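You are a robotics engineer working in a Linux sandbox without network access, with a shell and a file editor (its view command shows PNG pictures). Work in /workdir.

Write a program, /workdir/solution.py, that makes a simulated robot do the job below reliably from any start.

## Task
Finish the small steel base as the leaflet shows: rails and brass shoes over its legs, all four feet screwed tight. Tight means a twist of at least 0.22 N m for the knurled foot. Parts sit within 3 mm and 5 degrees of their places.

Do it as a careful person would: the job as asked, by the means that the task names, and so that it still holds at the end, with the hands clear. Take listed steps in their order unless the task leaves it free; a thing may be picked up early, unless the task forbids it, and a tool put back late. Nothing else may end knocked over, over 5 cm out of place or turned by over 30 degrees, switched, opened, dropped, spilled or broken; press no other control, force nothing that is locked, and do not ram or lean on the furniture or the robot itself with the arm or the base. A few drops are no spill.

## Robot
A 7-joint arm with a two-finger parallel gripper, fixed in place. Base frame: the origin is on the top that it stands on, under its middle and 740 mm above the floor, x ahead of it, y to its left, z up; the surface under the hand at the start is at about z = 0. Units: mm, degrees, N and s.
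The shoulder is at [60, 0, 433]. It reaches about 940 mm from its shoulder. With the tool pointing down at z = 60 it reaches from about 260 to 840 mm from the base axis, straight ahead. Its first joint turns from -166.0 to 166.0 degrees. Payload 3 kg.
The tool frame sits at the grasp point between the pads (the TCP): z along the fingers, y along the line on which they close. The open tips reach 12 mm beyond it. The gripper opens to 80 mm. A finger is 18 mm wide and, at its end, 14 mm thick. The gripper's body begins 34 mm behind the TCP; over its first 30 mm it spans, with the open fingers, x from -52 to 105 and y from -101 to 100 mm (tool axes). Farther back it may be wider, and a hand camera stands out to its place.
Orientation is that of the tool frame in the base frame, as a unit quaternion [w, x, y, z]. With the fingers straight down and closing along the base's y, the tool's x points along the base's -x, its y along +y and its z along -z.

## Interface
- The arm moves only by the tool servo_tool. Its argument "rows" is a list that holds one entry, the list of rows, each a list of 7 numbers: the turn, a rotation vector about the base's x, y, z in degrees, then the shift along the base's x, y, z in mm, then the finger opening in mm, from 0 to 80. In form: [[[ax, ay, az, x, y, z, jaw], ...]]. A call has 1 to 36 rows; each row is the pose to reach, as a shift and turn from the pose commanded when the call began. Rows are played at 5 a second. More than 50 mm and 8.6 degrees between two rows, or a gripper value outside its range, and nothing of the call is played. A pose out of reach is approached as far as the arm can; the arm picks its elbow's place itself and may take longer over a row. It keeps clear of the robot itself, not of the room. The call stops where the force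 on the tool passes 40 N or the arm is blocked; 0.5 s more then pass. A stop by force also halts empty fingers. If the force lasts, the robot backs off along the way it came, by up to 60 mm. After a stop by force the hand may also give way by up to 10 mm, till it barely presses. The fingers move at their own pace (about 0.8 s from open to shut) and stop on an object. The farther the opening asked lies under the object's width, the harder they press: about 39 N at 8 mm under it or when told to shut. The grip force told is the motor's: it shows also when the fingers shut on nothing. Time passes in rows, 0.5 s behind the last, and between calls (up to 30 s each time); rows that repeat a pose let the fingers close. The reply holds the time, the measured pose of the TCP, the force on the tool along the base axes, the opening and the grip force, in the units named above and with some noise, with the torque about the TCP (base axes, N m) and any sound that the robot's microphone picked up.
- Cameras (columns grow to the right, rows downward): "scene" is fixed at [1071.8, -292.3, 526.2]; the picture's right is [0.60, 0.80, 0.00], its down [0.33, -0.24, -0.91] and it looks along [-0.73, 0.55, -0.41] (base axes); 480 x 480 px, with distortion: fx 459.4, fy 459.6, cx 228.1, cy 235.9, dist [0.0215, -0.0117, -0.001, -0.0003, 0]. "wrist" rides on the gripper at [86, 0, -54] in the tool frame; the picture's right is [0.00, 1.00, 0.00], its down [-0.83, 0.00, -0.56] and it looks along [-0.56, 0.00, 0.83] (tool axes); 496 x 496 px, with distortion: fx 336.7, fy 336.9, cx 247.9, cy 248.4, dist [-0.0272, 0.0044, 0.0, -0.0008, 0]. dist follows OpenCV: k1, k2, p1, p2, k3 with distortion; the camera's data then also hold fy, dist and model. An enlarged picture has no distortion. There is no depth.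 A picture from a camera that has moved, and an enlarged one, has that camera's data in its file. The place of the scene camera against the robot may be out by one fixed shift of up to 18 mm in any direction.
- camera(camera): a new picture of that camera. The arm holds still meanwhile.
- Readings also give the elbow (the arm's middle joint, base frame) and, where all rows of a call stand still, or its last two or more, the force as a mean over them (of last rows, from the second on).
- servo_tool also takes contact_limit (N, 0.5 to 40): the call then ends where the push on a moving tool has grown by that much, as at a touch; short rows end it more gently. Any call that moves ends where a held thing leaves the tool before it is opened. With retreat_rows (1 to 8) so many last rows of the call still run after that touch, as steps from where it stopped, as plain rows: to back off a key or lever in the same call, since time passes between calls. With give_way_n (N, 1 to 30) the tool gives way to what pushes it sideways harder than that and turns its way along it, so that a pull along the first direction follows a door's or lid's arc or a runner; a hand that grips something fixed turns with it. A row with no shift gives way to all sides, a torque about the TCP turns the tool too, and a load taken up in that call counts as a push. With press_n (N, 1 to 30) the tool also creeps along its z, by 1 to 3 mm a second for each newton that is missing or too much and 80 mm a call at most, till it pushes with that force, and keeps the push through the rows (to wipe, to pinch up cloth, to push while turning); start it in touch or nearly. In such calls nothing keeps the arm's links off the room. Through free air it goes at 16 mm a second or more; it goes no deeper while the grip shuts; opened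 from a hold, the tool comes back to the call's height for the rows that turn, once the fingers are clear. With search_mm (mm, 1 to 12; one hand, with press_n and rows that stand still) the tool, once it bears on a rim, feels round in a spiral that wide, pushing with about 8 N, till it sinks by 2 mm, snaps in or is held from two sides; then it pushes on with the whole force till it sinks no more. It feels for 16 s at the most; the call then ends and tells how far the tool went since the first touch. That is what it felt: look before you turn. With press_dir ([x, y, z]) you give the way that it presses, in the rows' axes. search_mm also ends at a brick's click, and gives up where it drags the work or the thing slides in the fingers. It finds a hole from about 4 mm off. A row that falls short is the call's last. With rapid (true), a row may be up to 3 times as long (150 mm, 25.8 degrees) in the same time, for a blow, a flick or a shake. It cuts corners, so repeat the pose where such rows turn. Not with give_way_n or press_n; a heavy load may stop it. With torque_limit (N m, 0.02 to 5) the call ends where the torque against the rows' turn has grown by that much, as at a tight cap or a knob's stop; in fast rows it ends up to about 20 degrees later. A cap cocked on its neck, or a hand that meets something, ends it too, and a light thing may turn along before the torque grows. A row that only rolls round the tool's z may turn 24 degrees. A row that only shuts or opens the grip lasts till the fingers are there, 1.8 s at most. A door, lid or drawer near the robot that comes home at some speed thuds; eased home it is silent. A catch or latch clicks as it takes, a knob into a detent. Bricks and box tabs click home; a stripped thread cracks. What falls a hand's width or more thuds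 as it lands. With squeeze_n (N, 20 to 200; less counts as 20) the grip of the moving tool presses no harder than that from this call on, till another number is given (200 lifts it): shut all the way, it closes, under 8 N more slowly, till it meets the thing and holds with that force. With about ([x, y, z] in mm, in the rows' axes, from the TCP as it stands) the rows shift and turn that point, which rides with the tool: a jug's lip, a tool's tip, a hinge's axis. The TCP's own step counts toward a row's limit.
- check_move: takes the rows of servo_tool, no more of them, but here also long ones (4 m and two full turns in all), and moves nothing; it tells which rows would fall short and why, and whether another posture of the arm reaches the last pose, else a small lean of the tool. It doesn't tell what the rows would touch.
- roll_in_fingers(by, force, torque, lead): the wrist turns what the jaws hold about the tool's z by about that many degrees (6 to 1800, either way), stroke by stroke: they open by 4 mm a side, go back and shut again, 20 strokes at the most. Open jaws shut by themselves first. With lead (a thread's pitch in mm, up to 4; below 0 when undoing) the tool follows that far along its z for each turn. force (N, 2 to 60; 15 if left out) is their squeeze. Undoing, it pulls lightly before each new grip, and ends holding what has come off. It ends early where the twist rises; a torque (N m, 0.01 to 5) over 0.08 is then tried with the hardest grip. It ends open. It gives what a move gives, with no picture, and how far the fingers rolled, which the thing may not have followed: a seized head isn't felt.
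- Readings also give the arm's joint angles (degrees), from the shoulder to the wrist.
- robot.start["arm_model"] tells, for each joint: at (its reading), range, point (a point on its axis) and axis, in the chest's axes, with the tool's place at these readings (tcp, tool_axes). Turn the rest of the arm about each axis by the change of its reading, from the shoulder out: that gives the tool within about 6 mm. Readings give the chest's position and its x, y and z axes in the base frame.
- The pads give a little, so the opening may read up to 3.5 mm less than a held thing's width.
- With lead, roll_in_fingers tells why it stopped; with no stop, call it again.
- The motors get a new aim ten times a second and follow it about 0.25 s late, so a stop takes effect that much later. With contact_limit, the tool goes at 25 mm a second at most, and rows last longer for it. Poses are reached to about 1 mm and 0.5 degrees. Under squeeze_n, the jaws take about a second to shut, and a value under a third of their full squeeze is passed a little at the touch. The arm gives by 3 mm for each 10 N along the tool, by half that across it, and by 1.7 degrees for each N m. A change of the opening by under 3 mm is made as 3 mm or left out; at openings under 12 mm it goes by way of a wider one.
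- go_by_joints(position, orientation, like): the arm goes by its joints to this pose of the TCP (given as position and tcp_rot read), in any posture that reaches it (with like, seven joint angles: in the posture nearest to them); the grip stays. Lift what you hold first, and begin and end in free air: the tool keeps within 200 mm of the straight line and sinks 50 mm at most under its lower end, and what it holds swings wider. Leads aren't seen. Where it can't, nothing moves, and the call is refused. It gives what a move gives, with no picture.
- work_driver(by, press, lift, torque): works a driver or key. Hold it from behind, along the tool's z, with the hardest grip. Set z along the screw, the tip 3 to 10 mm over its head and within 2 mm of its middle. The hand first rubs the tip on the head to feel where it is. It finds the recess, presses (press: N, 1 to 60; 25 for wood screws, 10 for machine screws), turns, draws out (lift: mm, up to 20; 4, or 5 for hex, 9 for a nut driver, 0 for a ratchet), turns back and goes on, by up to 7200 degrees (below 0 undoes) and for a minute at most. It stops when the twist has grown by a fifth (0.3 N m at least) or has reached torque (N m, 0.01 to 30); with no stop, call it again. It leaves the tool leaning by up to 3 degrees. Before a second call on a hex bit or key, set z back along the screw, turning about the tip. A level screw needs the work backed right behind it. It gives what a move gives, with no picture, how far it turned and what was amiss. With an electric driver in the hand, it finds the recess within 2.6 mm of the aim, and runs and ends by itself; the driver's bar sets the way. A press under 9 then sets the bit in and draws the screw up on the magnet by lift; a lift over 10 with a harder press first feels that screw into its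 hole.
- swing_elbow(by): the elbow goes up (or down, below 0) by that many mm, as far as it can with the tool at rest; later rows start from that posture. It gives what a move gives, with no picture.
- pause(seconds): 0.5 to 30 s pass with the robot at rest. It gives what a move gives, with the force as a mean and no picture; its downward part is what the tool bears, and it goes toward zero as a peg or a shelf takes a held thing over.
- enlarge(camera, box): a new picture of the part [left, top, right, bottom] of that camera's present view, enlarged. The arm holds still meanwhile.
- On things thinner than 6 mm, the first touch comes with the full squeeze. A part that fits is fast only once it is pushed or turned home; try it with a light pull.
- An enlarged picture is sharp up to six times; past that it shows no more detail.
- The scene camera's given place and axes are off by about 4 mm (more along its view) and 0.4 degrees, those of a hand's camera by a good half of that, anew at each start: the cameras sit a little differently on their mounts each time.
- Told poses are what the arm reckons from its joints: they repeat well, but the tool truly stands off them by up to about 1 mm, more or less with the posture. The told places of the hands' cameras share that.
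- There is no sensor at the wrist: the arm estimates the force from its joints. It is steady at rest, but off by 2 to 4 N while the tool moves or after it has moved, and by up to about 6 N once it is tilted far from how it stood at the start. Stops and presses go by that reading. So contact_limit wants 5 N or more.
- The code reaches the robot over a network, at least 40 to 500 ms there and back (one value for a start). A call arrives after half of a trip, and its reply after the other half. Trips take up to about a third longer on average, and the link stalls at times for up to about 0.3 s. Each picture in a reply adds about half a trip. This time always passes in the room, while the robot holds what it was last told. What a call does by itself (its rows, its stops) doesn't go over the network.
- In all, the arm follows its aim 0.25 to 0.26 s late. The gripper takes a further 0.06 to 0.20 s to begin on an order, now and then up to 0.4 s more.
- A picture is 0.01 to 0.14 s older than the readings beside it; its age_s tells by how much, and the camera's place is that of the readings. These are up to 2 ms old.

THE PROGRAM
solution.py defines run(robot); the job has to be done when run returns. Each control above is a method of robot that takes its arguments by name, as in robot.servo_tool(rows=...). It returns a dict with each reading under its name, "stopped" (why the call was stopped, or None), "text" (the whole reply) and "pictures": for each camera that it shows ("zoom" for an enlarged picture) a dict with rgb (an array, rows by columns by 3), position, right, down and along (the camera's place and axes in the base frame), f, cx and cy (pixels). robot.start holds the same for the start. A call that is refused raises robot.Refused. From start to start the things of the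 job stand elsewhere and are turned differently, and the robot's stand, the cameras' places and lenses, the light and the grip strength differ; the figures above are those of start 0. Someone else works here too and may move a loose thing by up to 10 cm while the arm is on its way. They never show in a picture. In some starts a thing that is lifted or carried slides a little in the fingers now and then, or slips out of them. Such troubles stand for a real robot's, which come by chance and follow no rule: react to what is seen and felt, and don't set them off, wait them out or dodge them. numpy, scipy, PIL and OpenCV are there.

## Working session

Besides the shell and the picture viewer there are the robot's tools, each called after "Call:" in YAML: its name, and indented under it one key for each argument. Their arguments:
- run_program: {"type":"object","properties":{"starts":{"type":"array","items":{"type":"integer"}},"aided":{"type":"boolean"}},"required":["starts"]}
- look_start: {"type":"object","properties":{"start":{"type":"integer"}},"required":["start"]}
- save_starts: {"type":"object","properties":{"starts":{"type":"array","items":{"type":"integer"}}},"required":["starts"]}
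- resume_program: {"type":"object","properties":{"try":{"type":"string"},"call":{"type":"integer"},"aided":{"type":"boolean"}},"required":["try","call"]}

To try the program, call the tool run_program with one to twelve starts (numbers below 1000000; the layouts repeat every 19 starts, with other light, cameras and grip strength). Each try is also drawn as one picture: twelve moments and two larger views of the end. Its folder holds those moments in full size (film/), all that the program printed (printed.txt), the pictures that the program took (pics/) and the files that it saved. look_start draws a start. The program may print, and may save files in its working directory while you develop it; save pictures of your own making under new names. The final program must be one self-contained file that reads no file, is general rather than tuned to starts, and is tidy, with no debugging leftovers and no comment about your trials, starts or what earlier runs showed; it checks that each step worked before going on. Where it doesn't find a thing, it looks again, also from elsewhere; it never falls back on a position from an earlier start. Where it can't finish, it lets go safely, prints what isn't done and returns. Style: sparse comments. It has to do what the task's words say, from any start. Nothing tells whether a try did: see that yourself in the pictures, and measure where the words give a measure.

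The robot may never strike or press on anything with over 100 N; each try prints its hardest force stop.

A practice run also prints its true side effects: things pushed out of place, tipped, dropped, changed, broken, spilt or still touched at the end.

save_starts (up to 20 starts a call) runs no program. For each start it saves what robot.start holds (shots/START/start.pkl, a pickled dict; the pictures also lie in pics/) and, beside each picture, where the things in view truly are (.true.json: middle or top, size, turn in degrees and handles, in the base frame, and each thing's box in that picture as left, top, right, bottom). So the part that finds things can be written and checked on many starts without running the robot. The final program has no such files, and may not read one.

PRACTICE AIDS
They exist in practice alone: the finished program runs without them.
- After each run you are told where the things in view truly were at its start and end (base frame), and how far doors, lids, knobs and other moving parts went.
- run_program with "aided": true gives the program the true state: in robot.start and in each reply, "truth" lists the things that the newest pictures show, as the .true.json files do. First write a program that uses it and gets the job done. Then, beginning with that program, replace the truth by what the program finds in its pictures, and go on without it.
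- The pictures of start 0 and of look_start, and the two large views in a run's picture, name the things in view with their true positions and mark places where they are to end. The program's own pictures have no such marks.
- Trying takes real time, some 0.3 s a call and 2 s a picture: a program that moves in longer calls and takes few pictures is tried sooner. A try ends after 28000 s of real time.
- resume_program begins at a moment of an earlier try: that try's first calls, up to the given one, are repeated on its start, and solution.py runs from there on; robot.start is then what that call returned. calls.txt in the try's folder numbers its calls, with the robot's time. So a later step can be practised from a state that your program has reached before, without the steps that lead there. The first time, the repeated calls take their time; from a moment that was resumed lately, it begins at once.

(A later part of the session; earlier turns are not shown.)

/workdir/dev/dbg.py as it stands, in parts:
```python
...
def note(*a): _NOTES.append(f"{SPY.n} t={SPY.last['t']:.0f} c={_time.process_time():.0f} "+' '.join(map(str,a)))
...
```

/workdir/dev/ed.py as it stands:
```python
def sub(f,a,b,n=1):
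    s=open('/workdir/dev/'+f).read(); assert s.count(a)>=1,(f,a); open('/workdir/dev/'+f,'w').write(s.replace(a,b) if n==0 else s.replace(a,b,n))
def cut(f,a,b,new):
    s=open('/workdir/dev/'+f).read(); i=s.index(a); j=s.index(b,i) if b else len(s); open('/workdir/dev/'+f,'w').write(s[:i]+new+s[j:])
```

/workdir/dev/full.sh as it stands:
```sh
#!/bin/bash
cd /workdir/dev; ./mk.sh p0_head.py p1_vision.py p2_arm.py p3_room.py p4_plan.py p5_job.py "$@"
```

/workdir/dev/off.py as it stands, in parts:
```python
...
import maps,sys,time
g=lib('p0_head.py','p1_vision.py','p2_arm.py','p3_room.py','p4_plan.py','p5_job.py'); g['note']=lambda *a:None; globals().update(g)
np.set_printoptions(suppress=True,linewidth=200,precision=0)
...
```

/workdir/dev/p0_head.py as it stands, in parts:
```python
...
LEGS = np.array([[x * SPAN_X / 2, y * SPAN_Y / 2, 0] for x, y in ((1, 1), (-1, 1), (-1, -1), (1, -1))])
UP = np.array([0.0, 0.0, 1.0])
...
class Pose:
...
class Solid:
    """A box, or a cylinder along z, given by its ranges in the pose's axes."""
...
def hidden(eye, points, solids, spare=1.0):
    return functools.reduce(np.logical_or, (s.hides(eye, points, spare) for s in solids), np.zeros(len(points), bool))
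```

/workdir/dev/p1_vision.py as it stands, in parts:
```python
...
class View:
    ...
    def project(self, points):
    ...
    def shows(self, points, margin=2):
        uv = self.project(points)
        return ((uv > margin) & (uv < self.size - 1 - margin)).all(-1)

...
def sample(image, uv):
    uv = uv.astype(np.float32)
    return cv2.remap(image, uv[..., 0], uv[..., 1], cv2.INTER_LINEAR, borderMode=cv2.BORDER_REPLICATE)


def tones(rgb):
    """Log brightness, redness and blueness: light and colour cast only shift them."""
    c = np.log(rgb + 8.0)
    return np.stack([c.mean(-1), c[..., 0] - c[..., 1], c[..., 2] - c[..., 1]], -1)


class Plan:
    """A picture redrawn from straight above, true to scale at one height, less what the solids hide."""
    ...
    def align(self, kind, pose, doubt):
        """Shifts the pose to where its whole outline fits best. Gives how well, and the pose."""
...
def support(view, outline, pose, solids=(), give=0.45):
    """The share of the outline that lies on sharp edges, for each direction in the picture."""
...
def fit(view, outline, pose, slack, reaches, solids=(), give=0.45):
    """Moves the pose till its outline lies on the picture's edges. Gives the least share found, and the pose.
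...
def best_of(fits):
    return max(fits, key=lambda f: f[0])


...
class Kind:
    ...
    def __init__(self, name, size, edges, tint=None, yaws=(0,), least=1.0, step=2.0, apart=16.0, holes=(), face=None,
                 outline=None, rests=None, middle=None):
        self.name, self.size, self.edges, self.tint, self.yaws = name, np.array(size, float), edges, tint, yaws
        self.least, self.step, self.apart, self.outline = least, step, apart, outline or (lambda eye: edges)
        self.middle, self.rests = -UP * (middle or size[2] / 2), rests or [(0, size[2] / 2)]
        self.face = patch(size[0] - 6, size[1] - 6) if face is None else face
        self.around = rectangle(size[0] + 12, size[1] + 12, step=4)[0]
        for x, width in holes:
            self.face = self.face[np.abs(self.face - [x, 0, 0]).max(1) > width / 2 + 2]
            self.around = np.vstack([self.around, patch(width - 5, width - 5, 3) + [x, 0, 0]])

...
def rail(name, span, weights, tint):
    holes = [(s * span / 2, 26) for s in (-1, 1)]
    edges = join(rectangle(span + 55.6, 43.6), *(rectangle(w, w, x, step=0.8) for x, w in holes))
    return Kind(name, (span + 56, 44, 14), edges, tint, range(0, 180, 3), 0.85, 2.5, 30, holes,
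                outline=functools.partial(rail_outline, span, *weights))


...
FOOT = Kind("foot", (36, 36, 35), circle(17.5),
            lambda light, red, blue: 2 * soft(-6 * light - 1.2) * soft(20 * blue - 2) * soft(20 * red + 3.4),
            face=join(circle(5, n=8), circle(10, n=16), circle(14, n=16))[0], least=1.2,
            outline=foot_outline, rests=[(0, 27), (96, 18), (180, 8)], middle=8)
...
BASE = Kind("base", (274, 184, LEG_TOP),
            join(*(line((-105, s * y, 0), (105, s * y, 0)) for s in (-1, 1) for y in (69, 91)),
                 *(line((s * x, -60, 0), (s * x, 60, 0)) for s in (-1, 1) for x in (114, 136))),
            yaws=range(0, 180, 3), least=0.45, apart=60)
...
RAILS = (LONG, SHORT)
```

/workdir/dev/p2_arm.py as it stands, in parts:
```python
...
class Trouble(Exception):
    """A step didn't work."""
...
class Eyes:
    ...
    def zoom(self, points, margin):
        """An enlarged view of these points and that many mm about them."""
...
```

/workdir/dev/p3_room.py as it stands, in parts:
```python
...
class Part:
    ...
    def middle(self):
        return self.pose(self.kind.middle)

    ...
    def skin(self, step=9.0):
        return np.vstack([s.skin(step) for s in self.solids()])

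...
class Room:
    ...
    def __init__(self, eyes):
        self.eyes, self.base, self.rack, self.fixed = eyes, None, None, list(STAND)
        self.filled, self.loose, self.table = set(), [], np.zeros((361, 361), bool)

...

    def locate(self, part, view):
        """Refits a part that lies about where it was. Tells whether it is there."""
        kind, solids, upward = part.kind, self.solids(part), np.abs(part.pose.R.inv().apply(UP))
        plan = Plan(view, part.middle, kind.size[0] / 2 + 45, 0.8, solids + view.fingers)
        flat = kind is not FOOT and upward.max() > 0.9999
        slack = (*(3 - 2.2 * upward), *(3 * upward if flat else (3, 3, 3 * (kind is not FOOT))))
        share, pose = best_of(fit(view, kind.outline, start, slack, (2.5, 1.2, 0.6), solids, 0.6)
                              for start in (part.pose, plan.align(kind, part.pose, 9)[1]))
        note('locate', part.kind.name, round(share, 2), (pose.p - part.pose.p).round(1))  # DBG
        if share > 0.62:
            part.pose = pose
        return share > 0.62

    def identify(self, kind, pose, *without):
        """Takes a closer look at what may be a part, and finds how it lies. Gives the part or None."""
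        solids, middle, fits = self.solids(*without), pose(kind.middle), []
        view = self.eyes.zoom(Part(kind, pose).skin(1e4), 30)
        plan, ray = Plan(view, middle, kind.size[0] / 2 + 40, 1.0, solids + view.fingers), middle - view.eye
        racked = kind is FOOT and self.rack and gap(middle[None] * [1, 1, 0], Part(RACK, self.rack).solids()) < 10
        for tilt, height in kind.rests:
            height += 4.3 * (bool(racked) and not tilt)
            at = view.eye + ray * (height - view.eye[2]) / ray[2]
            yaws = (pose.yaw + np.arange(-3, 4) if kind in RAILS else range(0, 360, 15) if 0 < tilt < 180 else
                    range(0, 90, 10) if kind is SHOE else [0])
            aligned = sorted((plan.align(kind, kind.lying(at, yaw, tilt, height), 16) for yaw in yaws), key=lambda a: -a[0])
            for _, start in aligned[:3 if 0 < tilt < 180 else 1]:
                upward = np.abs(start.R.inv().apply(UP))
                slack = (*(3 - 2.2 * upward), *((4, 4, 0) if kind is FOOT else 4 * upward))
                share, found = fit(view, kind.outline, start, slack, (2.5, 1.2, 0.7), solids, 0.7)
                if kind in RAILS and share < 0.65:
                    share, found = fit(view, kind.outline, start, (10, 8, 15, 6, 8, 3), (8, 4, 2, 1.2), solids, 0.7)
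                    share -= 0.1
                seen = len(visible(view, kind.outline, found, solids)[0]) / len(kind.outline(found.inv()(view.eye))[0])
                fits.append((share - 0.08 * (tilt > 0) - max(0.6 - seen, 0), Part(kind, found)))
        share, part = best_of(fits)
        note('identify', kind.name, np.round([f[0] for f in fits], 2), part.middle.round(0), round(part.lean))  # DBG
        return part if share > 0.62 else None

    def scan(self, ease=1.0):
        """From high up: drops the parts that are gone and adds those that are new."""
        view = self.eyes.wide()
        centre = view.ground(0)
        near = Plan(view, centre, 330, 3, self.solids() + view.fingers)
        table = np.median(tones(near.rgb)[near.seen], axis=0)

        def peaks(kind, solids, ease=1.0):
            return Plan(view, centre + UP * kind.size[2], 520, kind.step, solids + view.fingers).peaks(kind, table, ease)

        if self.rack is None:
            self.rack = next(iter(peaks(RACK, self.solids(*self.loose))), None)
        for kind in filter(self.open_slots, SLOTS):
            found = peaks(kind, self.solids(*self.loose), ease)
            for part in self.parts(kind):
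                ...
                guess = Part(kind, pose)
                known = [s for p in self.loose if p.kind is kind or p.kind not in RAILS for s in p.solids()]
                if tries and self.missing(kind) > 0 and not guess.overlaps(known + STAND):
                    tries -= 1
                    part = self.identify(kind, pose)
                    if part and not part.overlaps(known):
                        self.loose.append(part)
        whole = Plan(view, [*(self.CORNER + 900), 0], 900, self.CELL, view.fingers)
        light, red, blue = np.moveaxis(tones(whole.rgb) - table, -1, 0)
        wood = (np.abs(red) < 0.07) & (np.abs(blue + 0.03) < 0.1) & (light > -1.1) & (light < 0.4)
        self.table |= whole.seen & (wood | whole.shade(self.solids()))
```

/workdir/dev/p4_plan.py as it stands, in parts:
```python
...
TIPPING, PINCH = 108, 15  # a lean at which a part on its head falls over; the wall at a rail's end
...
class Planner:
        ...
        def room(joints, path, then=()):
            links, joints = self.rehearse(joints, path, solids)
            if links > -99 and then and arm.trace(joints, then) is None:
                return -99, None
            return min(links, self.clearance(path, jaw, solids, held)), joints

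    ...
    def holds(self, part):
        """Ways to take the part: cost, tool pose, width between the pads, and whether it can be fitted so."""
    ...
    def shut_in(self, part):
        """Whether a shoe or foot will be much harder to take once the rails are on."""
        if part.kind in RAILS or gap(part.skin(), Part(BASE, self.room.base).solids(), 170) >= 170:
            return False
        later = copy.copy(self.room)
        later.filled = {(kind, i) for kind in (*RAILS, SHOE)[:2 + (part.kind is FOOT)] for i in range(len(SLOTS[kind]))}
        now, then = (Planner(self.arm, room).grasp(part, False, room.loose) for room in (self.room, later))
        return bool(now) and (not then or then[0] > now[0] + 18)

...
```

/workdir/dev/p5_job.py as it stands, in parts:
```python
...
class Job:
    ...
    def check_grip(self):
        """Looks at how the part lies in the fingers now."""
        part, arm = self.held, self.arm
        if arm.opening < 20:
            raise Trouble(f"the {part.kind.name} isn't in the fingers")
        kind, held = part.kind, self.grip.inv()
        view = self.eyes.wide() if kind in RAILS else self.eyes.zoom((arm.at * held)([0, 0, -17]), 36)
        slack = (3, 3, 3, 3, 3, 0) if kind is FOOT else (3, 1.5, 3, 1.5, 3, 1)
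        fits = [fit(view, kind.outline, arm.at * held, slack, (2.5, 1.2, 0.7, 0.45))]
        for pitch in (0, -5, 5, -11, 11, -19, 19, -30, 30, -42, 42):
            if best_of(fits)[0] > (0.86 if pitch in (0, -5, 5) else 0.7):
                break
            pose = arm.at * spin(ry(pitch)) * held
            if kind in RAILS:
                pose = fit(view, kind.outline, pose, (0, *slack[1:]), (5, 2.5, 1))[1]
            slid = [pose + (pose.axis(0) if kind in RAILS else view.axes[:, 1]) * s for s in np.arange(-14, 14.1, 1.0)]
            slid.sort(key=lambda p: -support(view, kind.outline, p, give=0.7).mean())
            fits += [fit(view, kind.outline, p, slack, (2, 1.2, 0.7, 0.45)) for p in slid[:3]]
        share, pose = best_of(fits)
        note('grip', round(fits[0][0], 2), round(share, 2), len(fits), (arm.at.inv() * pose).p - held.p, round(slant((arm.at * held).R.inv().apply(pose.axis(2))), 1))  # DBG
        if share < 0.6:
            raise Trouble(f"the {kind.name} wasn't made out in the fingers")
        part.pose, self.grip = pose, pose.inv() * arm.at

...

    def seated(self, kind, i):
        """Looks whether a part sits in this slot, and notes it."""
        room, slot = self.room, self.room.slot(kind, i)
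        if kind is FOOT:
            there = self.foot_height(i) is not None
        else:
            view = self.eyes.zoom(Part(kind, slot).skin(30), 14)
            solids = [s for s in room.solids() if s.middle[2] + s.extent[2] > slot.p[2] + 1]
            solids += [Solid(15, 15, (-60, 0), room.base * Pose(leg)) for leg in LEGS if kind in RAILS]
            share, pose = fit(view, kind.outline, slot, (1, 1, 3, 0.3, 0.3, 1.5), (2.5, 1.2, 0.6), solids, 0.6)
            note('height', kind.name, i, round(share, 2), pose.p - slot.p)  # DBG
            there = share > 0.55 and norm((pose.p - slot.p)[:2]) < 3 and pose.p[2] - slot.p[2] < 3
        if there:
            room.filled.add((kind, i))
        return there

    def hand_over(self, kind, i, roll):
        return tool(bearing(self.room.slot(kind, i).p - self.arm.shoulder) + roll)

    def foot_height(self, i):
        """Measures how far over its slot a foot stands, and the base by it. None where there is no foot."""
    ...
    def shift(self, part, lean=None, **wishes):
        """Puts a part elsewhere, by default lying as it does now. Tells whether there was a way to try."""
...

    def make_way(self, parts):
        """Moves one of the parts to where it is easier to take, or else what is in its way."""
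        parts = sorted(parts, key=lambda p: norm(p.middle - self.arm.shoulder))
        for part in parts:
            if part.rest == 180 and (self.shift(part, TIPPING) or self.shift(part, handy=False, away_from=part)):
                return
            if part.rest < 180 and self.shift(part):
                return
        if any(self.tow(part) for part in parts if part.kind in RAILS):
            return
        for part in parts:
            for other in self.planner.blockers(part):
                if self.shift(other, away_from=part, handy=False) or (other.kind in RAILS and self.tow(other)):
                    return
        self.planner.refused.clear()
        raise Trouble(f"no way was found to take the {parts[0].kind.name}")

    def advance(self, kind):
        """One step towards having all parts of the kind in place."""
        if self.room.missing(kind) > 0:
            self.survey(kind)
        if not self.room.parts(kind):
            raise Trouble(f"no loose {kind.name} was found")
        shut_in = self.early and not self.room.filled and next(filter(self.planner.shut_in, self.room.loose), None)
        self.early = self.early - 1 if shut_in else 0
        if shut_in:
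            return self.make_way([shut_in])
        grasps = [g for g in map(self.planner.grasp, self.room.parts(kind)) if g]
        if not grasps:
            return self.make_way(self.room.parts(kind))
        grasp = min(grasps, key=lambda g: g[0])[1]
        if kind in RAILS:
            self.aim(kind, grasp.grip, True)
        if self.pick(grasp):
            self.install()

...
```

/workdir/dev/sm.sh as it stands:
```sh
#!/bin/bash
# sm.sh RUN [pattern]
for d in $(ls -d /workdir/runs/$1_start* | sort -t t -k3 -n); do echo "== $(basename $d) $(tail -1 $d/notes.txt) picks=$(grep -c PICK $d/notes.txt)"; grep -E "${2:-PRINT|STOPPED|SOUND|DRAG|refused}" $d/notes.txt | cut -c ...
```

```bash
cd /workdir/dev; python3 - <<'EOF'
from ed import *
cut('p5_job.py',"    def seated(self, kind, i):","    def hand_over(",'''    def seated(self, kind, i):
        """Looks whether a part sits in this slot, and notes it."""
        there = self.foot_height(i) is not None if kind is FOOT else self.room.holds(kind, i)
        if there:
            self.room.filled.add((kind, i))
        return there

''')
sub('p3_room.py',"    def locate(self, part, view):",'''    def holds(self, kind, i):
        """Whether the outline and the tint of a rail or shoe are seen in this slot."""
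        slot = self.slot(kind, i)
        view = self.eyes.zoom(Part(kind, slot).skin(30), 18)
        solids = [s for s in self.solids() if s.middle[2] + s.extent[2] > slot.p[2] + 1] + view.fingers
        solids += [Solid(15, 15, (-60, 0), self.base * Pose(leg)) for leg in LEGS if kind in RAILS]
        plan = Plan(view, slot(kind.middle), kind.size[0] / 2 + 45, 0.8, solids)
        poses = [fit(view, kind.outline, start, (2, 2, 3, 0.3, 0.3, 1.5), (2.5, 1.2, 0.6), solids)[1]
                 for start in (slot, plan.align(kind, slot, 8)[1])]
        share, pose = best_of((support(view, kind.outline, pose, solids, 0.6).mean(), pose) for pose in poses)
        face = pose(kind.face)
        face = face[view.shows(face) & ~hidden(view.eye, face, solids)]
        if share < 0.55 or not len(face):
            note('height', kind.name, i, round(share, 2))  # DBG
            return False
        light, red, blue = (tones(sample(view.rgb, view.project(face)[None])[0]) - self.wood).T
        tint = np.maximum(kind.tint(light, red, blue), kind.tint(0, red, blue)).mean()
        note('height', kind.name, i, round(share, 2), round(tint, 2), pose.p - slot.p)  # DBG
        return tint > 0.42 and pose.p[2] - slot.p[2] < 3.5

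    def locate(self, part, view):''')
sub('p3_room.py','''        if share > 0.62:
            part.pose = pose
        return share > 0.62''','''        if share > kind.sure:
            part.pose = pose
        return share > kind.sure''')
sub('p3_room.py','''                    share, found = fit(view, kind.outline, start, (10, 8, 15, 6, 8, 3), (8, 4, 2, 1.2), solids, 0.7)
                    share -= 0.1
''','''                    loosely = fit(view, kind.outline, start, (10, 8, 15, 6, 8, 3), (8, 4, 2, 1.2), solids, 0.7)
                    share, found = best_of([(share, found), (loosely[0] - 0.12, loosely[1])])
''')
sub('p3_room.py',"return part if share > 0.62 else None","return part if share > max(kind.sure, 0.52) else None")
sub('p3_room.py','''        table = np.median(tones(near.rgb)[near.seen], axis=0)
''','''        self.wood = np.median(tones(near.rgb)[near.seen], axis=0)
''')
sub('p3_room.py',".peaks(kind, table, ease)",".peaks(kind, self.wood, ease)")
sub('p3_room.py',"tones(whole.rgb) - table, -1, 0)","tones(whole.rgb) - self.wood, -1, 0)")
sub('p3_room.py',"self.filled, self.loose, self.table = set(), [], np.zeros((361, 361), bool)","self.filled, self.loose, self.table, self.wood = set(), [], np.zeros((361, 361), bool), None")
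sub('p1_vision.py',"""outline=None, rests=None, middle=None):""","""outline=None, rests=None, middle=None, sure=0.62):""")
sub('p1_vision.py',"""        self.middle, self.rests = -UP""","""        self.sure = sure
        self.middle, self.rests = -UP""")
sub('p1_vision.py',"outline=functools.partial(rail_outline, span, *weights))","outline=functools.partial(rail_outline, span, *weights), sure=0.44)")
sub('p5_job.py',"if share < 0.6:\n            raise Trouble(f\"the {kind.name} wasn't made out","if share < kind.sure - 0.02:\n            raise Trouble(f\"the {kind.name} wasn't made out")
# pre-clearing: keep well away from the base
sub('p5_job.py',"""            return self.make_way([shut_in])
""","""            return self.make_way([shut_in], away_from=Part(BASE, self.room.base))
""")
sub('p5_job.py',"def make_way(self, parts):","def make_way(self, parts, **wishes):")
sub('p5_job.py',"""(self.shift(part, TIPPING) or self.shift""","""(self.shift(part, TIPPING, **wishes) or self.shift""")
sub('p5_job.py',"""            if part.rest < 180 and self.shift(part):""","""            if part.rest < 180 and self.shift(part, **wishes):""")
sub('p4_plan.py',"Part(BASE, self.room.base).solids(), 170) >= 170:","Part(BASE, self.room.base).solids(), 100) >= 100:")
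EOF
(python3 off.py 0 4 8 10 12 14 > o1.txt 2>&1 &); python3 off.py 3 5 9 17 18 > o2.txt 2>&1; sleep 5; cat o1.txt o2.txt
```

```text
0 br/t0 MOVE0 [246 240]>[571 115] lo/t10L lo/t0L MOVE0 [ 90 334]>[-35 359] [16s] lo/t10 sh/t10 sh/t10 br/t0 br/t0 br/t0 br/t7 fo/t0 fo/t7 fo/t0 fo/t15
4 br/t0 MOVE0 [508 173]>[508 348] lo/t10 lo/t10 sh/t10 MOVE0 [ 242 -107]>[ 317 -207] sh/t10 sh/t20 MOVE0 [312 -43]>[ 362 -168] sh/t0 br/t0 br/t0 br/t0 br/t33L MOVE0 [567 165]>[692 240] br/t0 fo/t0 fo/t0 fo/t0 fo/t0
8 br/t0 MOVE0 [459 212]>[359 362] fo/t0 MOVE0 [414 168]>[289 293] lo/t10 lo/t10 sh/t10 TOW t18 sp279 [  51 -141] 0 sh/t10 br/t0 br/t15 br/t33j9 br/t56L fo/t0 fo/t0 fo/t0 fo/t7
10 fo/t0 MOVE0 [418 232]>[293 282] lo/t10 lo/t10 MOVE0 [739 430]>[614 455] lo/t10 sh/t10 br/t0 br/t0 br/t0 br/t24 fo/t0 fo/t0 fo/t7 fo/t7
12 br/t0 MOVE0 [486 302]>[411 427] lo/t10 TOW t10 sp22 [-110   10] 25 lo/t10 sh/t10 sh/t10 MOVE0 [456 -43]>[ 556 -118] sh/t10 br/t0 br/t0 br/t0 br/t0 fo/t0 fo/t0 fo/t7 fo/t33
14 fo/t0 MOVE0 [352 196]>[252 346] lo/t10 TOW t18 sp38 [-143   46] 12 lo/t10 sh/t10 sh/t40L MOVE0 [429 -23]>[ 554 -148] sh/t10 br/t0 br/t7 br/t49L br/t33L MOVE0 [165 119]>[340 369] br/t0 fo/t0 fo/t0 fo/t0 fo/t7
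3 fo/t42 MOVE0 [179 225]>[404  25] lo/t10L [37s] lo/t10L [34s] sh/t10 sh/t10 br/t0 br/t0 br/t0 br/t7 fo/t0 fo/t0 fo/t0 fo/t0
5 br/t0 MOVE0 [507 -32]>[582 143] lo/t10 lo/t10 sh/t10 sh/t0 br/t0 br/t0 br/t24 br/t0 fo/t0 fo/t0 fo/t56L fo/t24
9 br/t0 MOVE0 [392 226]>[392  76] lo/t40L lo/t10 MOVE0 [195 350]>[170 350] lo/t30 sh/t10 sh/t10 MOVE0 [622 445]>[622 420] sh/t0 br/t0 br/t0 br/t0 br/t15 fo/t0 fo/t0 fo/t0 fo/t0
17 br/t0 MOVE0 [512 186]>[462 361] lo/t10 TOW t18 sp27 [-147   31] 0 lo/t10 sh/t10 TOW t10 sp271 [  31 -147] 0 sh/t10 br/t0 br/t0 br/t0 br/t0 fo/t0 fo/t0 fo/t24 fo/t0 MOVE96 [321  96]>[321 221] fo/t42
18 lo/t10 TOW t36 sp17 [-90 -63] 0 lo/t10 sh/t10 TOW t24 sp255 [  59 -138] 0 sh/t10 br/t0 br/t42 br/t56L br/t42L fo/t0 fo/t0 fo/t0 fo/t42
```

```bash
cd /workdir/dev; ./full.sh && python3 -m pyflakes ../solution.py 2>&1 | head
```

```text
python3.13: No module named pyflakes
```

Call:
run_program:
  starts: [38,39,41,42,44,45,46,47,51,52,54,56]
  aided: true

```text
start 38: the program ran to its end; ended at 1613 s after 893 calls; force stops 0; side effects: none; picture: runs/021_start38/film.png
truly, at the start (base frame, mm): long walnut rail middle [90.0, 334.0, 7.0], turned 93.0 degrees; long walnut rail middle [-6.0, 325.0, 7.0], turned 90.0 degrees; short maple rail middle [503.0, 382.0, 7.0], turned 89.0 degrees; short maple rail middle [612.0, 432.0, 7.0], turned 79.0 degrees; brass leg shoe middle [419.0, 87.0, 17.0], turned -156.0 degrees; brass leg shoe middle [246.0, 240.0, 17.0], turned -121.0 degrees; brass leg shoe middle [475.0, 70.0, 17.0], turned -56.0 degrees; brass leg shoe middle [239.0, 140.0, 17.0], turned -160.0 degrees; knurled foot middle [325.0, 226.0, 18.0], turned 120.0 degrees; knurled foot middle [478.0, 147.0, 18.0],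 turned -86.0 degrees; knurled foot middle [312.0, 100.0, 18.0], turned 7.0 degrees; knurled foot middle [617.0, 210.0, 22.0], turned 0.0 degrees; leaflet middle [8.0, 621.0, 133.0], turned 1.0 degrees; small steel base middle [300.0, 375.0, 70.0], turned 0.0 degrees
truly, at the end (base frame, mm): long walnut rail middle [331.0, 464.0, 87.0], turned 177.0 degrees; long walnut rail middle [325.0, 304.0, 87.0], turned 178.0 degrees; short maple rail middle [453.0, 378.0, 101.0], turned 87.0 degrees; short maple rail middle [204.0, 389.0, 101.0], turned 87.0 degrees; brass leg shoe middle [457.0, 458.0, 125.0], turned -93.0 degrees; brass leg shoe middle [450.0, 299.0, 125.0], turned -93.0 degrees; brass leg shoe middle [207.0, 469.0, 125.0], turned -4.0 degrees; brass leg shoe middle [200.0, 309.0, 125.0], turned 175.0 degrees; knurled foot middle [450.0, 298.0, 146.0], turned -13.0 degrees; knurled foot middle [207.0, 469.0, 146.0], turned -164.0 degrees; knurled foot middle [200.0, 309.0, 146.0], turned -102.0 degrees; knurled foot middle [457.0, 458.0, 146.0], turned -34.0 degrees; small steel base middle [329.0, 384.0, 70.0], turned -2.0 degrees
the fingers missed the short maple rail; looking again
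the arm was stopped: stopped in row 2: the held thing left the tool; looking again
The base is finished.

start 39: the program ran to its end; ended at 85 s after 68 calls; force stops 0; side effects: none; picture: runs/021_start39/film.png
truly, at the start (base frame, mm): long walnut rail middle [685.0, 186.0, 7.0], turned -42.0 degrees; long walnut rail middle [747.0, 327.0, 7.0], turned -43.0 degrees; short maple rail middle [442.0, -171.0, 7.0], turned -40.0 degrees; short maple rail middle [381.0, -271.0, 7.0], turned -44.0 degrees; brass leg shoe middle [489.0, 181.0, 17.0], turned 47.0 degrees; brass leg shoe middle [424.0, 263.0, 17.0], turned -4.0 degrees; brass leg shoe middle [531.0, 248.0, 17.0], turned 142.0 degrees; brass leg shoe middle [397.0, 186.0, 17.0], turned 99.0 degrees; knurled foot middle [333.0, 87.0, 18.0], turned -21.0 degrees; knurled foot middle [415.0, 121.0, 18.0], turned -37.0 degrees; knurled foot middle [255.0, -42.0, 22.0], turned -135.0 degrees; knurled foot middle [222.0, 122.0, 18.0], turned -96.0 degrees
truly, at the end (base frame, mm): long walnut rail middle [685.0, 186.0, 7.0], turned -42.0 degrees; long walnut rail middle [747.0, 327.0, 7.0], turned -43.0 degrees; short maple rail middle [442.0, -171.0, 7.0], turned -40.0 degrees; short maple rail middle [381.0, -271.0, 7.0], turned -44.0 degrees; brass leg shoe middle [489.0, 181.0, 17.0], turned 47.0 degrees; brass leg shoe middle [424.0, 263.0, 17.0], turned -4.0 degrees; brass leg shoe middle [531.0, 248.0, 17.0], turned 142.0 degrees; brass leg shoe middle [397.0, 186.0, 17.0], turned 99.0 degrees; knurled foot middle [333.0, 87.0, 18.0], turned -21.0 degrees; knurled foot middle [415.0, 121.0, 18.0], turned -37.0 degrees; knurled foot middle [255.0, -42.0, 22.0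], turned -135.0 degrees; knurled foot middle [222.0, 122.0, 18.0], turned -96.0 degrees
no free way for the hand was found
Not done: 2 x long walnut rail not fitted, 2 x short maple rail not fitted, 4 x brass shoe not fitted, 4 x foot not fitted, 4 x foot not screwed tight

start 41: the program ran to its end; ended at 1560 s after 797 calls; force stops 0; side effects: none; picture: runs/021_start41/film.png
truly, at the start (base frame, mm): long walnut rail middle [101.0, 327.0, 7.0], turned 87.0 degrees; long walnut rail middle [-1.0, 328.0, 7.0], turned 84.0 degrees; short maple rail middle [501.0, 393.0, 7.0], turned 89.0 degrees; short maple rail middle [617.0, 365.0, 7.0], turned 77.0 degrees; brass leg shoe middle [460.0, 106.0, 17.0], turned 179.0 degrees; brass leg shoe middle [250.0, 158.0, 17.0], turned 41.0 degrees; brass leg shoe middle [397.0, 124.0, 17.0], turned 122.0 degrees; brass leg shoe middle [336.0, 178.0, 17.0], turned 89.0 degrees; knurled foot middle [179.0, 224.0, 18.0], turned 43.0 degrees; knurled foot middle [717.0, 204.0, 18.0], turned 51.0 degrees; knurled foot middle [603.0, 182.0, 21.0], turned 177.0 degrees; knurled foot middle [547.0, 109.0, 18.0], turned -65.0 degrees; small steel base middle [300.0, 375.0, 70.0], turned 0.0 degrees; leaflet middle [0.0, 624.0, 133.0], turned 0.0 degrees
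truly, at the end (base frame, mm): long walnut rail middle [297.0, 453.0, 87.0], turned 180.0 degrees; long walnut rail middle [297.0, 293.0, 87.0], turned 0.0 degrees; short maple rail middle [421.0, 372.0, 101.0], turned 90.0 degrees; short maple rail middle [171.0, 374.0, 101.0], turned 90.0 degrees; brass leg shoe middle [422.0, 452.0, 125.0], turned -92.0 degrees; brass leg shoe middle [172.0, 294.0, 125.0], turned -1.0 degrees; brass leg shoe middle [172.0, 454.0, 125.0], turned 178.0 degrees; brass leg shoe middle [421.0, 293.0, 125.0], turned 88.0 degrees; knurled foot middle [421.0, 292.0, 146.0], turned -77.0 degrees; knurled foot middle [172.0, 454.0, 146.0], turned -13.0 degrees; knurled foot middle [171.0, 294.0, 146.0], turned 104.0 degrees; knurled foot middle [422.0, 452.0, 146.0], turned -144.0 degrees; small steel base middle [297.0, 373.0, 70.0], turned 0.0 degrees
the fingers missed the long walnut rail; looking again
The base is finished.

start 42: the program ran to its end; ended at 1539 s after 833 calls; force stops 0; side effects: none; picture: runs/021_start42/film.png
truly, at the start (base frame, mm): long walnut rail middle [694.0, 106.0, 7.0], turned -92.0 degrees; long walnut rail middle [763.0, 105.0, 7.0], turned -90.0 degrees; short maple rail middle [312.0, -43.0, 7.0], turned -90.0 degrees; short maple rail middle [242.0, -107.0, 7.0], turned -93.0 degrees; brass leg shoe middle [567.0, 165.0, 17.0], turned -125.0 degrees; brass leg shoe middle [450.0, 289.0, 17.0], turned -65.0 degrees; brass leg shoe middle [576.0, 300.0, 17.0], turned 107.0 degrees; brass leg shoe middle [508.0, 173.0, 17.0], turned -153.0 degrees; knurled foot middle [299.0, 295.0, 18.0], turned 95.0 degrees; knurled foot middle [573.0, 244.0, 18.0], turned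 -83.0 degrees; knurled foot middle [391.0, 312.0, 18.0], turned 7.0 degrees; knurled foot middle [231.0, 264.0, 18.0], turned -137.0 degrees
truly, at the end (base frame, mm): long walnut rail middle [501.0, 106.0, 87.0], turned -1.0 degrees; long walnut rail middle [498.0, -53.0, 87.0], turned 179.0 degrees; short maple rail middle [374.0, 28.0, 101.0], turned -91.0 degrees; short maple rail middle [625.0, 24.0, 101.0], turned -91.0 degrees; brass leg shoe middle [376.0, 108.0, 125.0], turned 178.0 degrees; brass leg shoe middle [622.0, -56.0, 125.0], turned -93.0 degrees; brass leg shoe middle [625.0, 104.0, 125.0], turned -3.0 degrees; brass leg shoe middle [373.0, -52.0, 125.0], turned 178.0 degrees; knurled foot middle [625.0, 104.0, 146.0], turned -78.0 degrees; knurled foot middle [375.0, 109.0, 146.0], turned 75.0 degrees; knurled foot middle [373.0, -51.0, 146.0], turned -169.0 degrees; knurled foot middle [623.0, -56.0, 146.0], turned 14.0 degrees; small steel base middle [499.0, 26.0, 70.0], turned 179.0 degrees
The base is finished.

start 44: the program ran to its end; ended at 1436 s after 820 calls; force stops 0; side effects: none; picture: runs/021_start44/film.png
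truly, at the start (base frame, mm): long walnut rail middle [721.0, 275.0, 7.0], turned -45.0 degrees; long walnut rail middle [800.0, 362.0, 7.0], turned 135.0 degrees; short maple rail middle [487.0, -80.0, 7.0], turned -45.0 degrees; short maple rail middle [389.0, -139.0, 7.0], turned -42.0 degrees; brass leg shoe middle [465.0, 362.0, 17.0], turned 33.0 degrees; brass leg shoe middle [592.0, 317.0, 17.0], turned -73.0 degrees; brass leg shoe middle [448.0, 259.0, 17.0], turned 146.0 degrees; brass leg shoe middle [241.0, 171.0, 17.0], turned -71.0 degrees; knurled foot middle [557.0, 221.0, 18.0], turned 152.0 degrees; knurled foot middle [464.0, 183.0, 18.0], turned -8.0 degrees; knurled foot middle [221.0, 2.0, 18.0], turned 155.0 degrees; knurled foot middle [303.0, 96.0, 18.0], turned -52.0 degrees; small steel base middle [619.0, 88.0, 70.0], turned -135.0 degrees
truly, at the end (base frame, mm): long walnut rail middle [565.0, 147.0, 87.0], turned -136.0 degrees; long walnut rail middle [677.0, 32.0, 87.0], turned -136.0 degrees; short maple rail middle [710.0, 177.0, 101.0], turned -46.0 degrees; short maple rail middle [531.0, 2.0, 101.0], turned -46.0 degrees; brass leg shoe middle [766.0, 119.0, 125.0], turned 42.0 degrees; brass leg shoe middle [475.0, 59.0, 125.0], turned 42.0 degrees; brass leg shoe middle [654.0, 233.0, 125.0], turned 133.0 degrees; brass leg shoe middle [587.0, -56.0, 125.0], turned 133.0 degrees; knurled foot middle [475.0, 59.0, 146.0], turned -60.0 degrees; knurled foot middle [654.0, 233.0, 146.0], turned -66.0 degrees; knurled foot middle [587.0, -56.0, 146.0], turned -28.0 degrees; knurled foot middle [766.0, 119.0, 146.0], turned -143.0 degrees; small steel base middle [621.0, 89.0, 70.0], turned -136.0 degrees
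the foot wasn't made out in the fingers; looking again
The base is finished.

start 45: the program ran to its end; ended at 1331 s after 675 calls; force stops 1, the hardest at 40 N; side effects: none; picture: runs/021_start45/film.png
truly, at the start (base frame, mm): long walnut rail middle [676.0, 324.0, 7.0], turned -51.0 degrees; long walnut rail middle [722.0, 499.0, 7.0], turned 133.0 degrees; short maple rail middle [468.0, -58.0, 7.0], turned -41.0 degrees; short maple rail middle [319.0, -65.0, 7.0], turned -57.0 degrees; brass leg shoe middle [490.0, 298.0, 17.0], turned 124.0 degrees; brass leg shoe middle [443.0, 250.0, 17.0], turned 155.0 degrees; brass leg shoe middle [407.0, 296.0, 17.0], turned -86.0 degrees; brass leg shoe middle [277.0, 212.0, 17.0], turned -136.0 degrees; knurled foot middle [439.0, 369.0, 18.0], turned 30.0 degrees; knurled foot middle [231.0, 119.0, 18.0], turned 110.0 degrees; knurled foot middle [334.0, 370.0, 18.0], turned -18.0 degrees; knurled foot middle [351.0, 76.0, 18.0], turned -132.0 degrees
truly, at the end (base frame, mm): long walnut rail middle [489.0, 214.0, 87.0], turned -135.0 degrees; long walnut rail middle [603.0, 101.0, 87.0], turned -135.0 degrees; short maple rail middle [635.0, 246.0, 101.0], turned 135.0 degrees; short maple rail middle [458.0, 70.0, 101.0], turned 135.0 degrees; brass leg shoe middle [514.0, 13.0, 125.0], turned 45.0 degrees; brass leg shoe middle [691.0, 189.0, 125.0], turned -135.0 degrees; brass leg shoe middle [578.0, 303.0, 125.0], turned -137.0 degrees; brass leg shoe middle [401.0, 126.0, 125.0], turned -137.0 degrees; knurled foot middle [401.0, 126.0, 146.0], turned -123.0 degrees; knurled foot middle [231.0, 119.0, 18.0], turned 110.0 degrees; knurled foot middle [578.0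, 303.0, 146.0], turned -173.0 degrees; knurled foot middle [351.0, 76.0, 18.0], turned -132.0 degrees; small steel base middle [546.0, 158.0, 70.0], turned -135.0 degrees
the brass shoe isn't where it was; looking again
the short maple rail didn't go onto its leg; looking again
the foot isn't where it was; looking again
the foot isn't where it was; looking again
the foot isn't where it was; looking again

start 46: the program ran to its end; ended at 802 s after 346 calls; force stops 0; side effects: sb shoe3 is still touched; picture: runs/021_start46/film.png
truly, at the start (base frame, mm): long walnut rail middle [619.0, 317.0, 7.0], turned -44.0 degrees; long walnut rail middle [741.0, 341.0, 7.0], turned -50.0 degrees; short maple rail middle [407.0, -63.0, 7.0], turned -40.0 degrees; short maple rail middle [342.0, -149.0, 7.0], turned -30.0 degrees; brass leg shoe middle [492.0, 330.0, 17.0], turned -74.0 degrees; brass leg shoe middle [500.0, 249.0, 17.0], turned -161.0 degrees; brass leg shoe middle [459.0, 212.0, 17.0], turned -128.0 degrees; brass leg shoe middle [553.0, 286.0, 17.0], turned -12.0 degrees; knurled foot middle [414.0, 168.0, 18.0], turned -116.0 degrees; knurled foot middle [405.0, 261.0, 18.0], turned -179.0 degrees; knurled foot middle [273.0, 86.0, 21.0], turned -68.0 degrees; knurled foot middle [292.0, 197.0, 18.0], turned -59.0 degrees
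truly, at the end (base frame, mm): long walnut rail middle [491.0, 146.0, 87.0], turned 45.0 degrees; long walnut rail middle [605.0, 33.0, 87.0], turned 45.0 degrees; short maple rail middle [637.0, 178.0, 101.0], turned -45.0 degrees; short maple rail middle [461.0, 1.0, 101.0], turned -45.0 degrees; brass leg shoe middle [693.0, 123.0, 125.0], turned -44.0 degrees; brass leg shoe middle [404.0, 58.0, 125.0], turned 136.0 degrees; brass leg shoe middle [580.0, 235.0, 125.0], turned -135.0 degrees; brass leg shoe middle [517.0, -53.0, 247.0], turned -44.0 degrees; knurled foot middle [388.0, 368.0, 18.0], turned -113.0 degrees; knurled foot middle [405.0, 261.0, 18.0], turned -179.0 degrees; knurled foot middle [273.0, 86.0, 21.0], turned -68.0 degrees; knurled foot middle [292.0, 197.0, 18.0], turned -59.0 degrees; small steel base middle [548.0, 90.0, 70.0], turned -135.0 degrees
the brass shoe didn't go onto its leg; looking again
there is no room to put the brass shoe down; looking again
there is no room to put the brass shoe down; looking again
there is no room to put the brass shoe down; looking again
there is no room to put the brass shoe down; looking again

start 47: the program ran to its end; ended at 1409 s after 822 calls; force stops 0; side effects: sb foot0 is still touched; picture: runs/021_start47/film.png
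truly, at the start (base frame, mm): long walnut rail middle [195.0, 350.0, 7.0], turned 89.0 degrees; long walnut rail middle [79.0, 331.0, 7.0], turned 97.0 degrees; short maple rail middle [622.0, 445.0, 7.0], turned 90.0 degrees; short maple rail middle [731.0, 373.0, 7.0], turned 103.0 degrees; brass leg shoe middle [318.0, 111.0, 17.0], turned -18.0 degrees; brass leg shoe middle [392.0, 226.0, 17.0], turned -126.0 degrees; brass leg shoe middle [481.0, 69.0, 17.0], turned 6.0 degrees; brass leg shoe middle [315.0, 217.0, 17.0], turned 79.0 degrees; knurled foot middle [692.0, 89.0, 18.0], turned -157.0 degrees; knurled foot middle [582.0, 133.0, 18.0], turned 96.0 degrees; knurled foot middle [415.0, 163.0, 18.0], turned 90.0 degrees; knurled foot middle [717.0, 210.0, 22.0], turned 0.0 degrees
truly, at the end (base frame, mm): long walnut rail middle [402.0, 457.0, 87.0], turned 0.0 degrees; long walnut rail middle [400.0, 297.0, 87.0], turned 180.0 degrees; short maple rail middle [526.0, 377.0, 101.0], turned 90.0 degrees; short maple rail middle [276.0, 378.0, 101.0], turned -90.0 degrees; brass leg shoe middle [526.0, 456.0, 125.0], turned -1.0 degrees; brass leg shoe middle [276.0, 458.0, 125.0], turned -92.0 degrees; brass leg shoe middle [276.0, 297.0, 125.0], turned 88.0 degrees; brass leg shoe middle [525.0, 297.0, 125.0], turned 90.0 degrees; knurled foot middle [686.0, 46.0, 108.0], turned 179.0 degrees; knurled foot middle [276.0, 458.0, 146.0], turned 20.0 degrees; knurled foot middle [276.0, 298.0, 146.0], turned -5.0 degrees; knurled foot middle [526.0, 457.0, 146.0], turned -64.0 degrees; small steel base middle [401.0, 377.0, 70.0], turned 0.0 degrees
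the arm was stopped: stopped in row 6: the held thing left the tool; looking again
the fingers missed the foot; looking again
the shoe's bore wasn't seen; looking again
the shoe's bore wasn't seen; looking again
the shoe's bore wasn't seen; looking again

start 51: the program ran to its end; ended at 1271 s after 773 calls; force stops 0; side effects: none; picture: runs/021_start51/film.png
truly, at the start (base frame, mm): long walnut rail middle [725.0, -145.0, 7.0], turned -74.0 degrees; long walnut rail middle [872.0, -36.0, 7.0], turned 102.0 degrees; short maple rail middle [290.0, -262.0, 7.0], turned -87.0 degrees; brass leg shoe middle [385.0, 75.0, 17.0], turned -114.0 degrees; brass leg shoe middle [621.0, 39.0, 17.0], turned -117.0 degrees; brass leg shoe middle [533.0, 39.0, 17.0], turned 100.0 degrees; brass leg shoe middle [472.0, -15.0, 17.0], turned 41.0 degrees; knurled foot middle [470.0, 60.0, 18.0], turned 32.0 degrees; knurled foot middle [350.0, 142.0, 18.0], turned -11.0 degrees; knurled foot middle [302.0, -61.0, 18.0], turned 180.0 degrees; small steel base middle [500.0, -175.0, 70.0], turned 180.0 degrees
truly, at the end (base frame, mm): long walnut rail middle [498.0, -93.0, 87.0], turned 0.0 degrees; long walnut rail middle [497.0, -253.0, 87.0], turned 0.0 degrees; short maple rail middle [623.0, -173.0, 101.0], turned -90.0 degrees; short maple rail middle [372.0, -174.0, 101.0], turned -90.0 degrees; brass leg shoe middle [623.0, -254.0, 125.0], turned 178.0 degrees; brass leg shoe middle [373.0, -253.0, 125.0], turned 180.0 degrees; brass leg shoe middle [623.0, -94.0, 125.0], turned 179.0 degrees; brass leg shoe middle [373.0, -93.0, 125.0], turned -2.0 degrees; knurled foot middle [373.0, -93.0, 146.0], turned -119.0 degrees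; knurled foot middle [623.0, -254.0, 146.0], turned 175.0 degrees; knurled foot middle [302.0, -61.0, 18.0], turned 180.0 degrees; knurled foot middle [623.0, -94.0, 146.0], turned 57.0 degrees
the foot wasn't made out in the fingers; looking again
the foot wasn't made out in the fingers; looking again
no way was found to take the foot; looking again
no way was found to take the foot; looking again
no way was found to take the foot; looking again

start 52: the program ran to its end; ended at 1511 s after 888 calls; force stops 0; side effects: none; picture: runs/021_start52/film.png
truly, at the start (base frame, mm): long walnut rail middle [671.0, 343.0, 7.0], turned -46.0 degrees; long walnut rail middle [708.0, 449.0, 7.0], turned -48.0 degrees; short maple rail middle [429.0, -23.0, 7.0], turned -46.0 degrees; short maple rail middle [367.0, -68.0, 7.0], turned -46.0 degrees; brass leg shoe middle [471.0, 310.0, 17.0], turned -83.0 degrees; brass leg shoe middle [253.0, 246.0, 17.0], turned 157.0 degrees; brass leg shoe middle [421.0, 255.0, 17.0], turned -43.0 degrees; brass leg shoe middle [165.0, 119.0, 17.0], turned -27.0 degrees; knurled foot middle [325.0, 284.0, 18.0], turned 131.0 degrees; knurled foot middle [423.0, 377.0, 18.0], turned -85.0 degrees; knurled foot middle [210.0, 182.0, 18.0], turned -84.0 degrees; knurled foot middle [352.0, 196.0, 22.0], turned 174.0 degrees; small steel base middle [548.0, 159.0, 70.0], turned -135.0 degrees
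truly, at the end (base frame, mm): long walnut rail middle [492.0, 209.0, 87.0], turned -134.0 degrees; long walnut rail middle [607.0, 98.0, 87.0], turned -134.0 degrees; short maple rail middle [637.0, 243.0, 101.0], turned -45.0 degrees; short maple rail middle [462.0, 64.0, 101.0], turned -44.0 degrees; brass leg shoe middle [694.0, 187.0, 125.0], turned -136.0 degrees; brass leg shoe middle [405.0, 120.0, 125.0], turned 134.0 degrees; brass leg shoe middle [579.0, 299.0, 125.0], turned 44.0 degrees; brass leg shoe middle [519.0, 9.0, 125.0], turned -136.0 degrees; knurled foot middle [404.0, 120.0, 146.0], turned -1.0 degrees; knurled foot middle [579.0, 299.0, 146.0], turned 132.0 degrees; knurled foot middle [694.0, 187.0, 146.0], turned 0.0 degrees; knurled foot middle [519.0, 9.0, 146.0], turned 31.0 degrees; small steel base middle [549.0, 154.0, 70.0], turned -134.0 degrees
the arm was stopped: stopped in row 7: the held thing left the tool; looking again
the foot wasn't made out in the fingers; looking again
The base is finished.

start 54: the program ran to its end; ended at 598 s after 285 calls; force stops 0; side effects: none; picture: runs/021_start54/film.png
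truly, at the start (base frame, mm): long walnut rail middle [476.0, -531.0, 7.0], turned -137.0 degrees; long walnut rail middle [637.0, -582.0, 7.0], turned 11.0 degrees; short maple rail middle [75.0, -352.0, 7.0], turned -139.0 degrees; short maple rail middle [28.0, -238.0, 7.0], turned -151.0 degrees; brass leg shoe middle [460.0, -343.0, 17.0], turned -92.0 degrees; brass leg shoe middle [530.0, -330.0, 17.0], turned 142.0 degrees; brass leg shoe middle [449.0, -228.0, 17.0], turned -130.0 degrees; brass leg shoe middle [410.0, -294.0, 17.0], turned -25.0 degrees; knurled foot middle [242.0, 7.0, 18.0], turned -100.0 degrees; knurled foot middle [310.0, -110.0, 18.0], turned 143.0 degrees; knurled foot middle [352.0, -95.0, 18.0], turned 133.0 degrees; knurled foot middle [330.0, -10.0, 18.0], turned -146.0 degrees; small steel base middle [301.0, -407.0, 70.0], turned 135.0 degrees
truly, at the end (base frame, mm): long walnut rail middle [242.0, -463.0, 87.0], turned 135.0 degrees; long walnut rail middle [356.0, -349.0, 87.0], turned -45.0 degrees; short maple rail middle [388.0, -495.0, 101.0], turned -135.0 degrees; short maple rail middle [212.0, -317.0, 101.0], turned -135.0 degrees; brass leg shoe middle [460.0, -346.0, 17.0], turned -97.0 degrees; brass leg shoe middle [331.0, -551.0, 125.0], turned -135.0 degrees; brass leg shoe middle [446.0, -304.0, 17.0], turned -97.0 degrees; brass leg shoe middle [410.0, -294.0, 17.0], turned -25.0 degrees; knurled foot middle [242.0, 7.0, 18.0], turned -100.0 degrees; knurled foot middle [310.0, -110.0, 18.0], turned 143.0 degrees; knurled foot middle [352.0, -95.0, 18.0], turned 133.0 degrees; knurled foot middle [330.0, -10.0, 18.0], turned -146.0 degrees
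the arm was stopped: stopped in row 10: the held thing left the tool; looking again
no way was found to take the brass shoe; looking again
no way was found to take the brass shoe; looking again
no way was found to take the brass shoe; looking again
no way was found to take the brass shoe; looking again

start 56: the program ran to its end; ended at 1361 s after 809 calls; force stops 0; side effects: none; picture: runs/021_start56/film.png
truly, at the start (base frame, mm): long walnut rail middle [692.0, 328.0, 7.0], turned -43.0 degrees; long walnut rail middle [718.0, 479.0, 7.0], turned -55.0 degrees; short maple rail middle [407.0, 21.0, 7.0], turned -37.0 degrees; short maple rail middle [391.0, -99.0, 7.0], turned -57.0 degrees; brass leg shoe middle [507.0, 333.0, 17.0], turned 172.0 degrees; brass leg shoe middle [177.0, 188.0, 17.0], turned 59.0 degrees; brass leg shoe middle [306.0, 356.0, 17.0], turned -110.0 degrees; brass leg shoe middle [421.0, 263.0, 17.0], turned 6.0 degrees; knurled foot middle [454.0, 462.0, 18.0], turned -97.0 degrees; knurled foot middle [296.0, 271.0, 18.0], turned 68.0 degrees; knurled foot middle [372.0, 327.0, 18.0], turned 154.0 degrees; knurled foot middle [175.0, 90.0, 18.0], turned -179.0 degrees; small steel base middle [548.0, 159.0, 70.0], turned -135.0 degrees
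truly, at the end (base frame, mm): long walnut rail middle [488.0, 214.0, 87.0], turned -135.0 degrees; long walnut rail middle [601.0, 101.0, 87.0], turned 45.0 degrees; short maple rail middle [634.0, 246.0, 101.0], turned 135.0 degrees; short maple rail middle [457.0, 69.0, 101.0], turned -45.0 degrees; brass leg shoe middle [513.0, 13.0, 125.0], turned 133.0 degrees; brass leg shoe middle [690.0, 189.0, 125.0], turned 133.0 degrees; brass leg shoe middle [400.0, 126.0, 125.0], turned -137.0 degrees; brass leg shoe middle [577.0, 302.0, 125.0], turned -47.0 degrees; knurled foot middle [690.0, 189.0, 146.0], turned 115.0 degrees; knurled foot middle [577.0, 302.0, 146.0], turned -115.0 degrees; knurled foot middle [400.0, 126.0, 146.0], turned 5.0 degrees; knurled foot middle [513.0, 13.0, 146.0], turned 81.0 degrees; small steel base middle [545.0, 158.0, 70.0], turned -135.0 degrees
the fingers met something on the way to the foot; looking again
The base is finished.
```

```bash
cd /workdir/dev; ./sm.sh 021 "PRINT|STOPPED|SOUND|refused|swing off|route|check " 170
```

```text
== 021_start38 893 t=1613 c=76 real 2020 picks=15
196 t=430 PRINT the fingers missed the short maple rail; looking again
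593 t=1143 STOPPED stopped in row 2: the held thing left the tool; the commanded pose is now the measured one
593 t=1143 PRINT the arm was stopped: stopped in row 2: the held thing left the tool; looking again
893 t=1613 PRINT The base is finished.
== 021_start39 68 t=85 c=19 real 127 picks=0
65 t=74 route -26 14 (1, True, 8)
65 t=74 PRINT no free way for the hand was found
68 t=85 PRINT Not done: 2 x long walnut rail not fitted, 2 x short maple rail not fitted, 4 x brass shoe not fitted, 4 x foot not fitted, 4 x foot not screwed tight
== 021_start41 797 t=1560 c=148 real 1946 picks=14
99 t=223 PRINT the fingers missed the long walnut rail; looking again
797 t=1560 PRINT The base is finished.
== 021_start42 833 t=1538 c=61 real 1849 picks=16
833 t=1538 PRINT The base is finished.
== 021_start44 820 t=1436 c=58 real 1644 picks=15
677 t=1204 PRINT the foot wasn't made out in the fingers; looking again
820 t=1436 PRINT The base is finished.
== 021_start45 675 t=1330 c=87 real 1377 picks=17
60 t=96 PRINT the brass shoe isn't where it was; looking again
215 t=454 PRINT the short maple rail didn't go onto its leg; looking again
406 t=876 STOPPED stopped in row 7: the force on the tool passed its limit at 40 N (the readings are from after the stop); the commanded pose is now the measured one
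643 t=1262 PRINT the foot isn't where it was; looking again
659 t=1296 PRINT the foot isn't where it was; looking again
675 t=1330 PRINT the foot isn't where it was; looking again
== 021_start46 346 t=802 c=71 real 822 picks=12
338 t=784 PRINT the brass shoe didn't go onto its leg; looking again
340 t=790 PRINT there is no room to put the brass shoe down; looking again
342 t=794 PRINT there is no room to put the brass shoe down; looking again
344 t=798 PRINT there is no room to put the brass shoe down; looking again
346 t=802 PRINT there is no room to put the brass shoe down; looking again
== 021_start47 822 t=1409 c=79 real 1515 picks=19
101 t=162 STOPPED stopped in row 6: the held thing left the tool; the commanded pose is now the measured one
101 t=162 PRINT the arm was stopped: stopped in row 6: the held thing left the tool; looking again
373 t=719 PRINT the fingers missed the foot; looking again
774 t=1307 PRINT the shoe's bore wasn't seen; looking again
798 t=1358 PRINT the shoe's bore wasn't seen; looking again
822 t=1409 PRINT the shoe's bore wasn't seen; looking again
== 021_start51 773 t=1270 c=87 real 1358 picks=16
448 t=775 PRINT the foot wasn't made out in the fingers; looking again
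607 t=1024 PRINT the foot wasn't made out in the fingers; looking again
749 t=1233 PRINT no way was found to take the foot; looking again
761 t=1253 PRINT no way was found to take the foot; looking again
773 t=1270 PRINT no way was found to take the foot; looking again
== 021_start52 888 t=1511 c=77 real 1786 picks=18
184 t=354 route 10 11 (6, True, 11)
258 t=500 STOPPED stopped in row 7: the held thing left the tool; the commanded pose is now the measured one
258 t=500 PRINT the arm was stopped: stopped in row 7: the held thing left the tool; looking again
594 t=1055 PRINT the foot wasn't made out in the fingers; looking again
888 t=1511 PRINT The base is finished.
== 021_start54 285 t=596 c=130 real 547 picks=8
215 t=416 STOPPED stopped in row 10: the held thing left the tool; the commanded pose is now the measured one
215 t=416 SOUND [('heard', 'thud')]
215 t=416 PRINT the arm was stopped: stopped in row 10: the held thing left the tool; looking again
255 t=496 PRINT no way was found to take the brass shoe; looking again
267 t=537 PRINT no way was found to take the brass shoe; looking again
276 t=567 PRINT no way was found to take the brass shoe; looking again
285 t=596 PRINT no way was found to take the brass shoe; looking again
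== 021_start56 809 t=1361 c=65 real 1628 picks=16
670 t=1144 PRINT the fingers met something on the way to the foot; looking again
809 t=1361 PRINT The base is finished.
```

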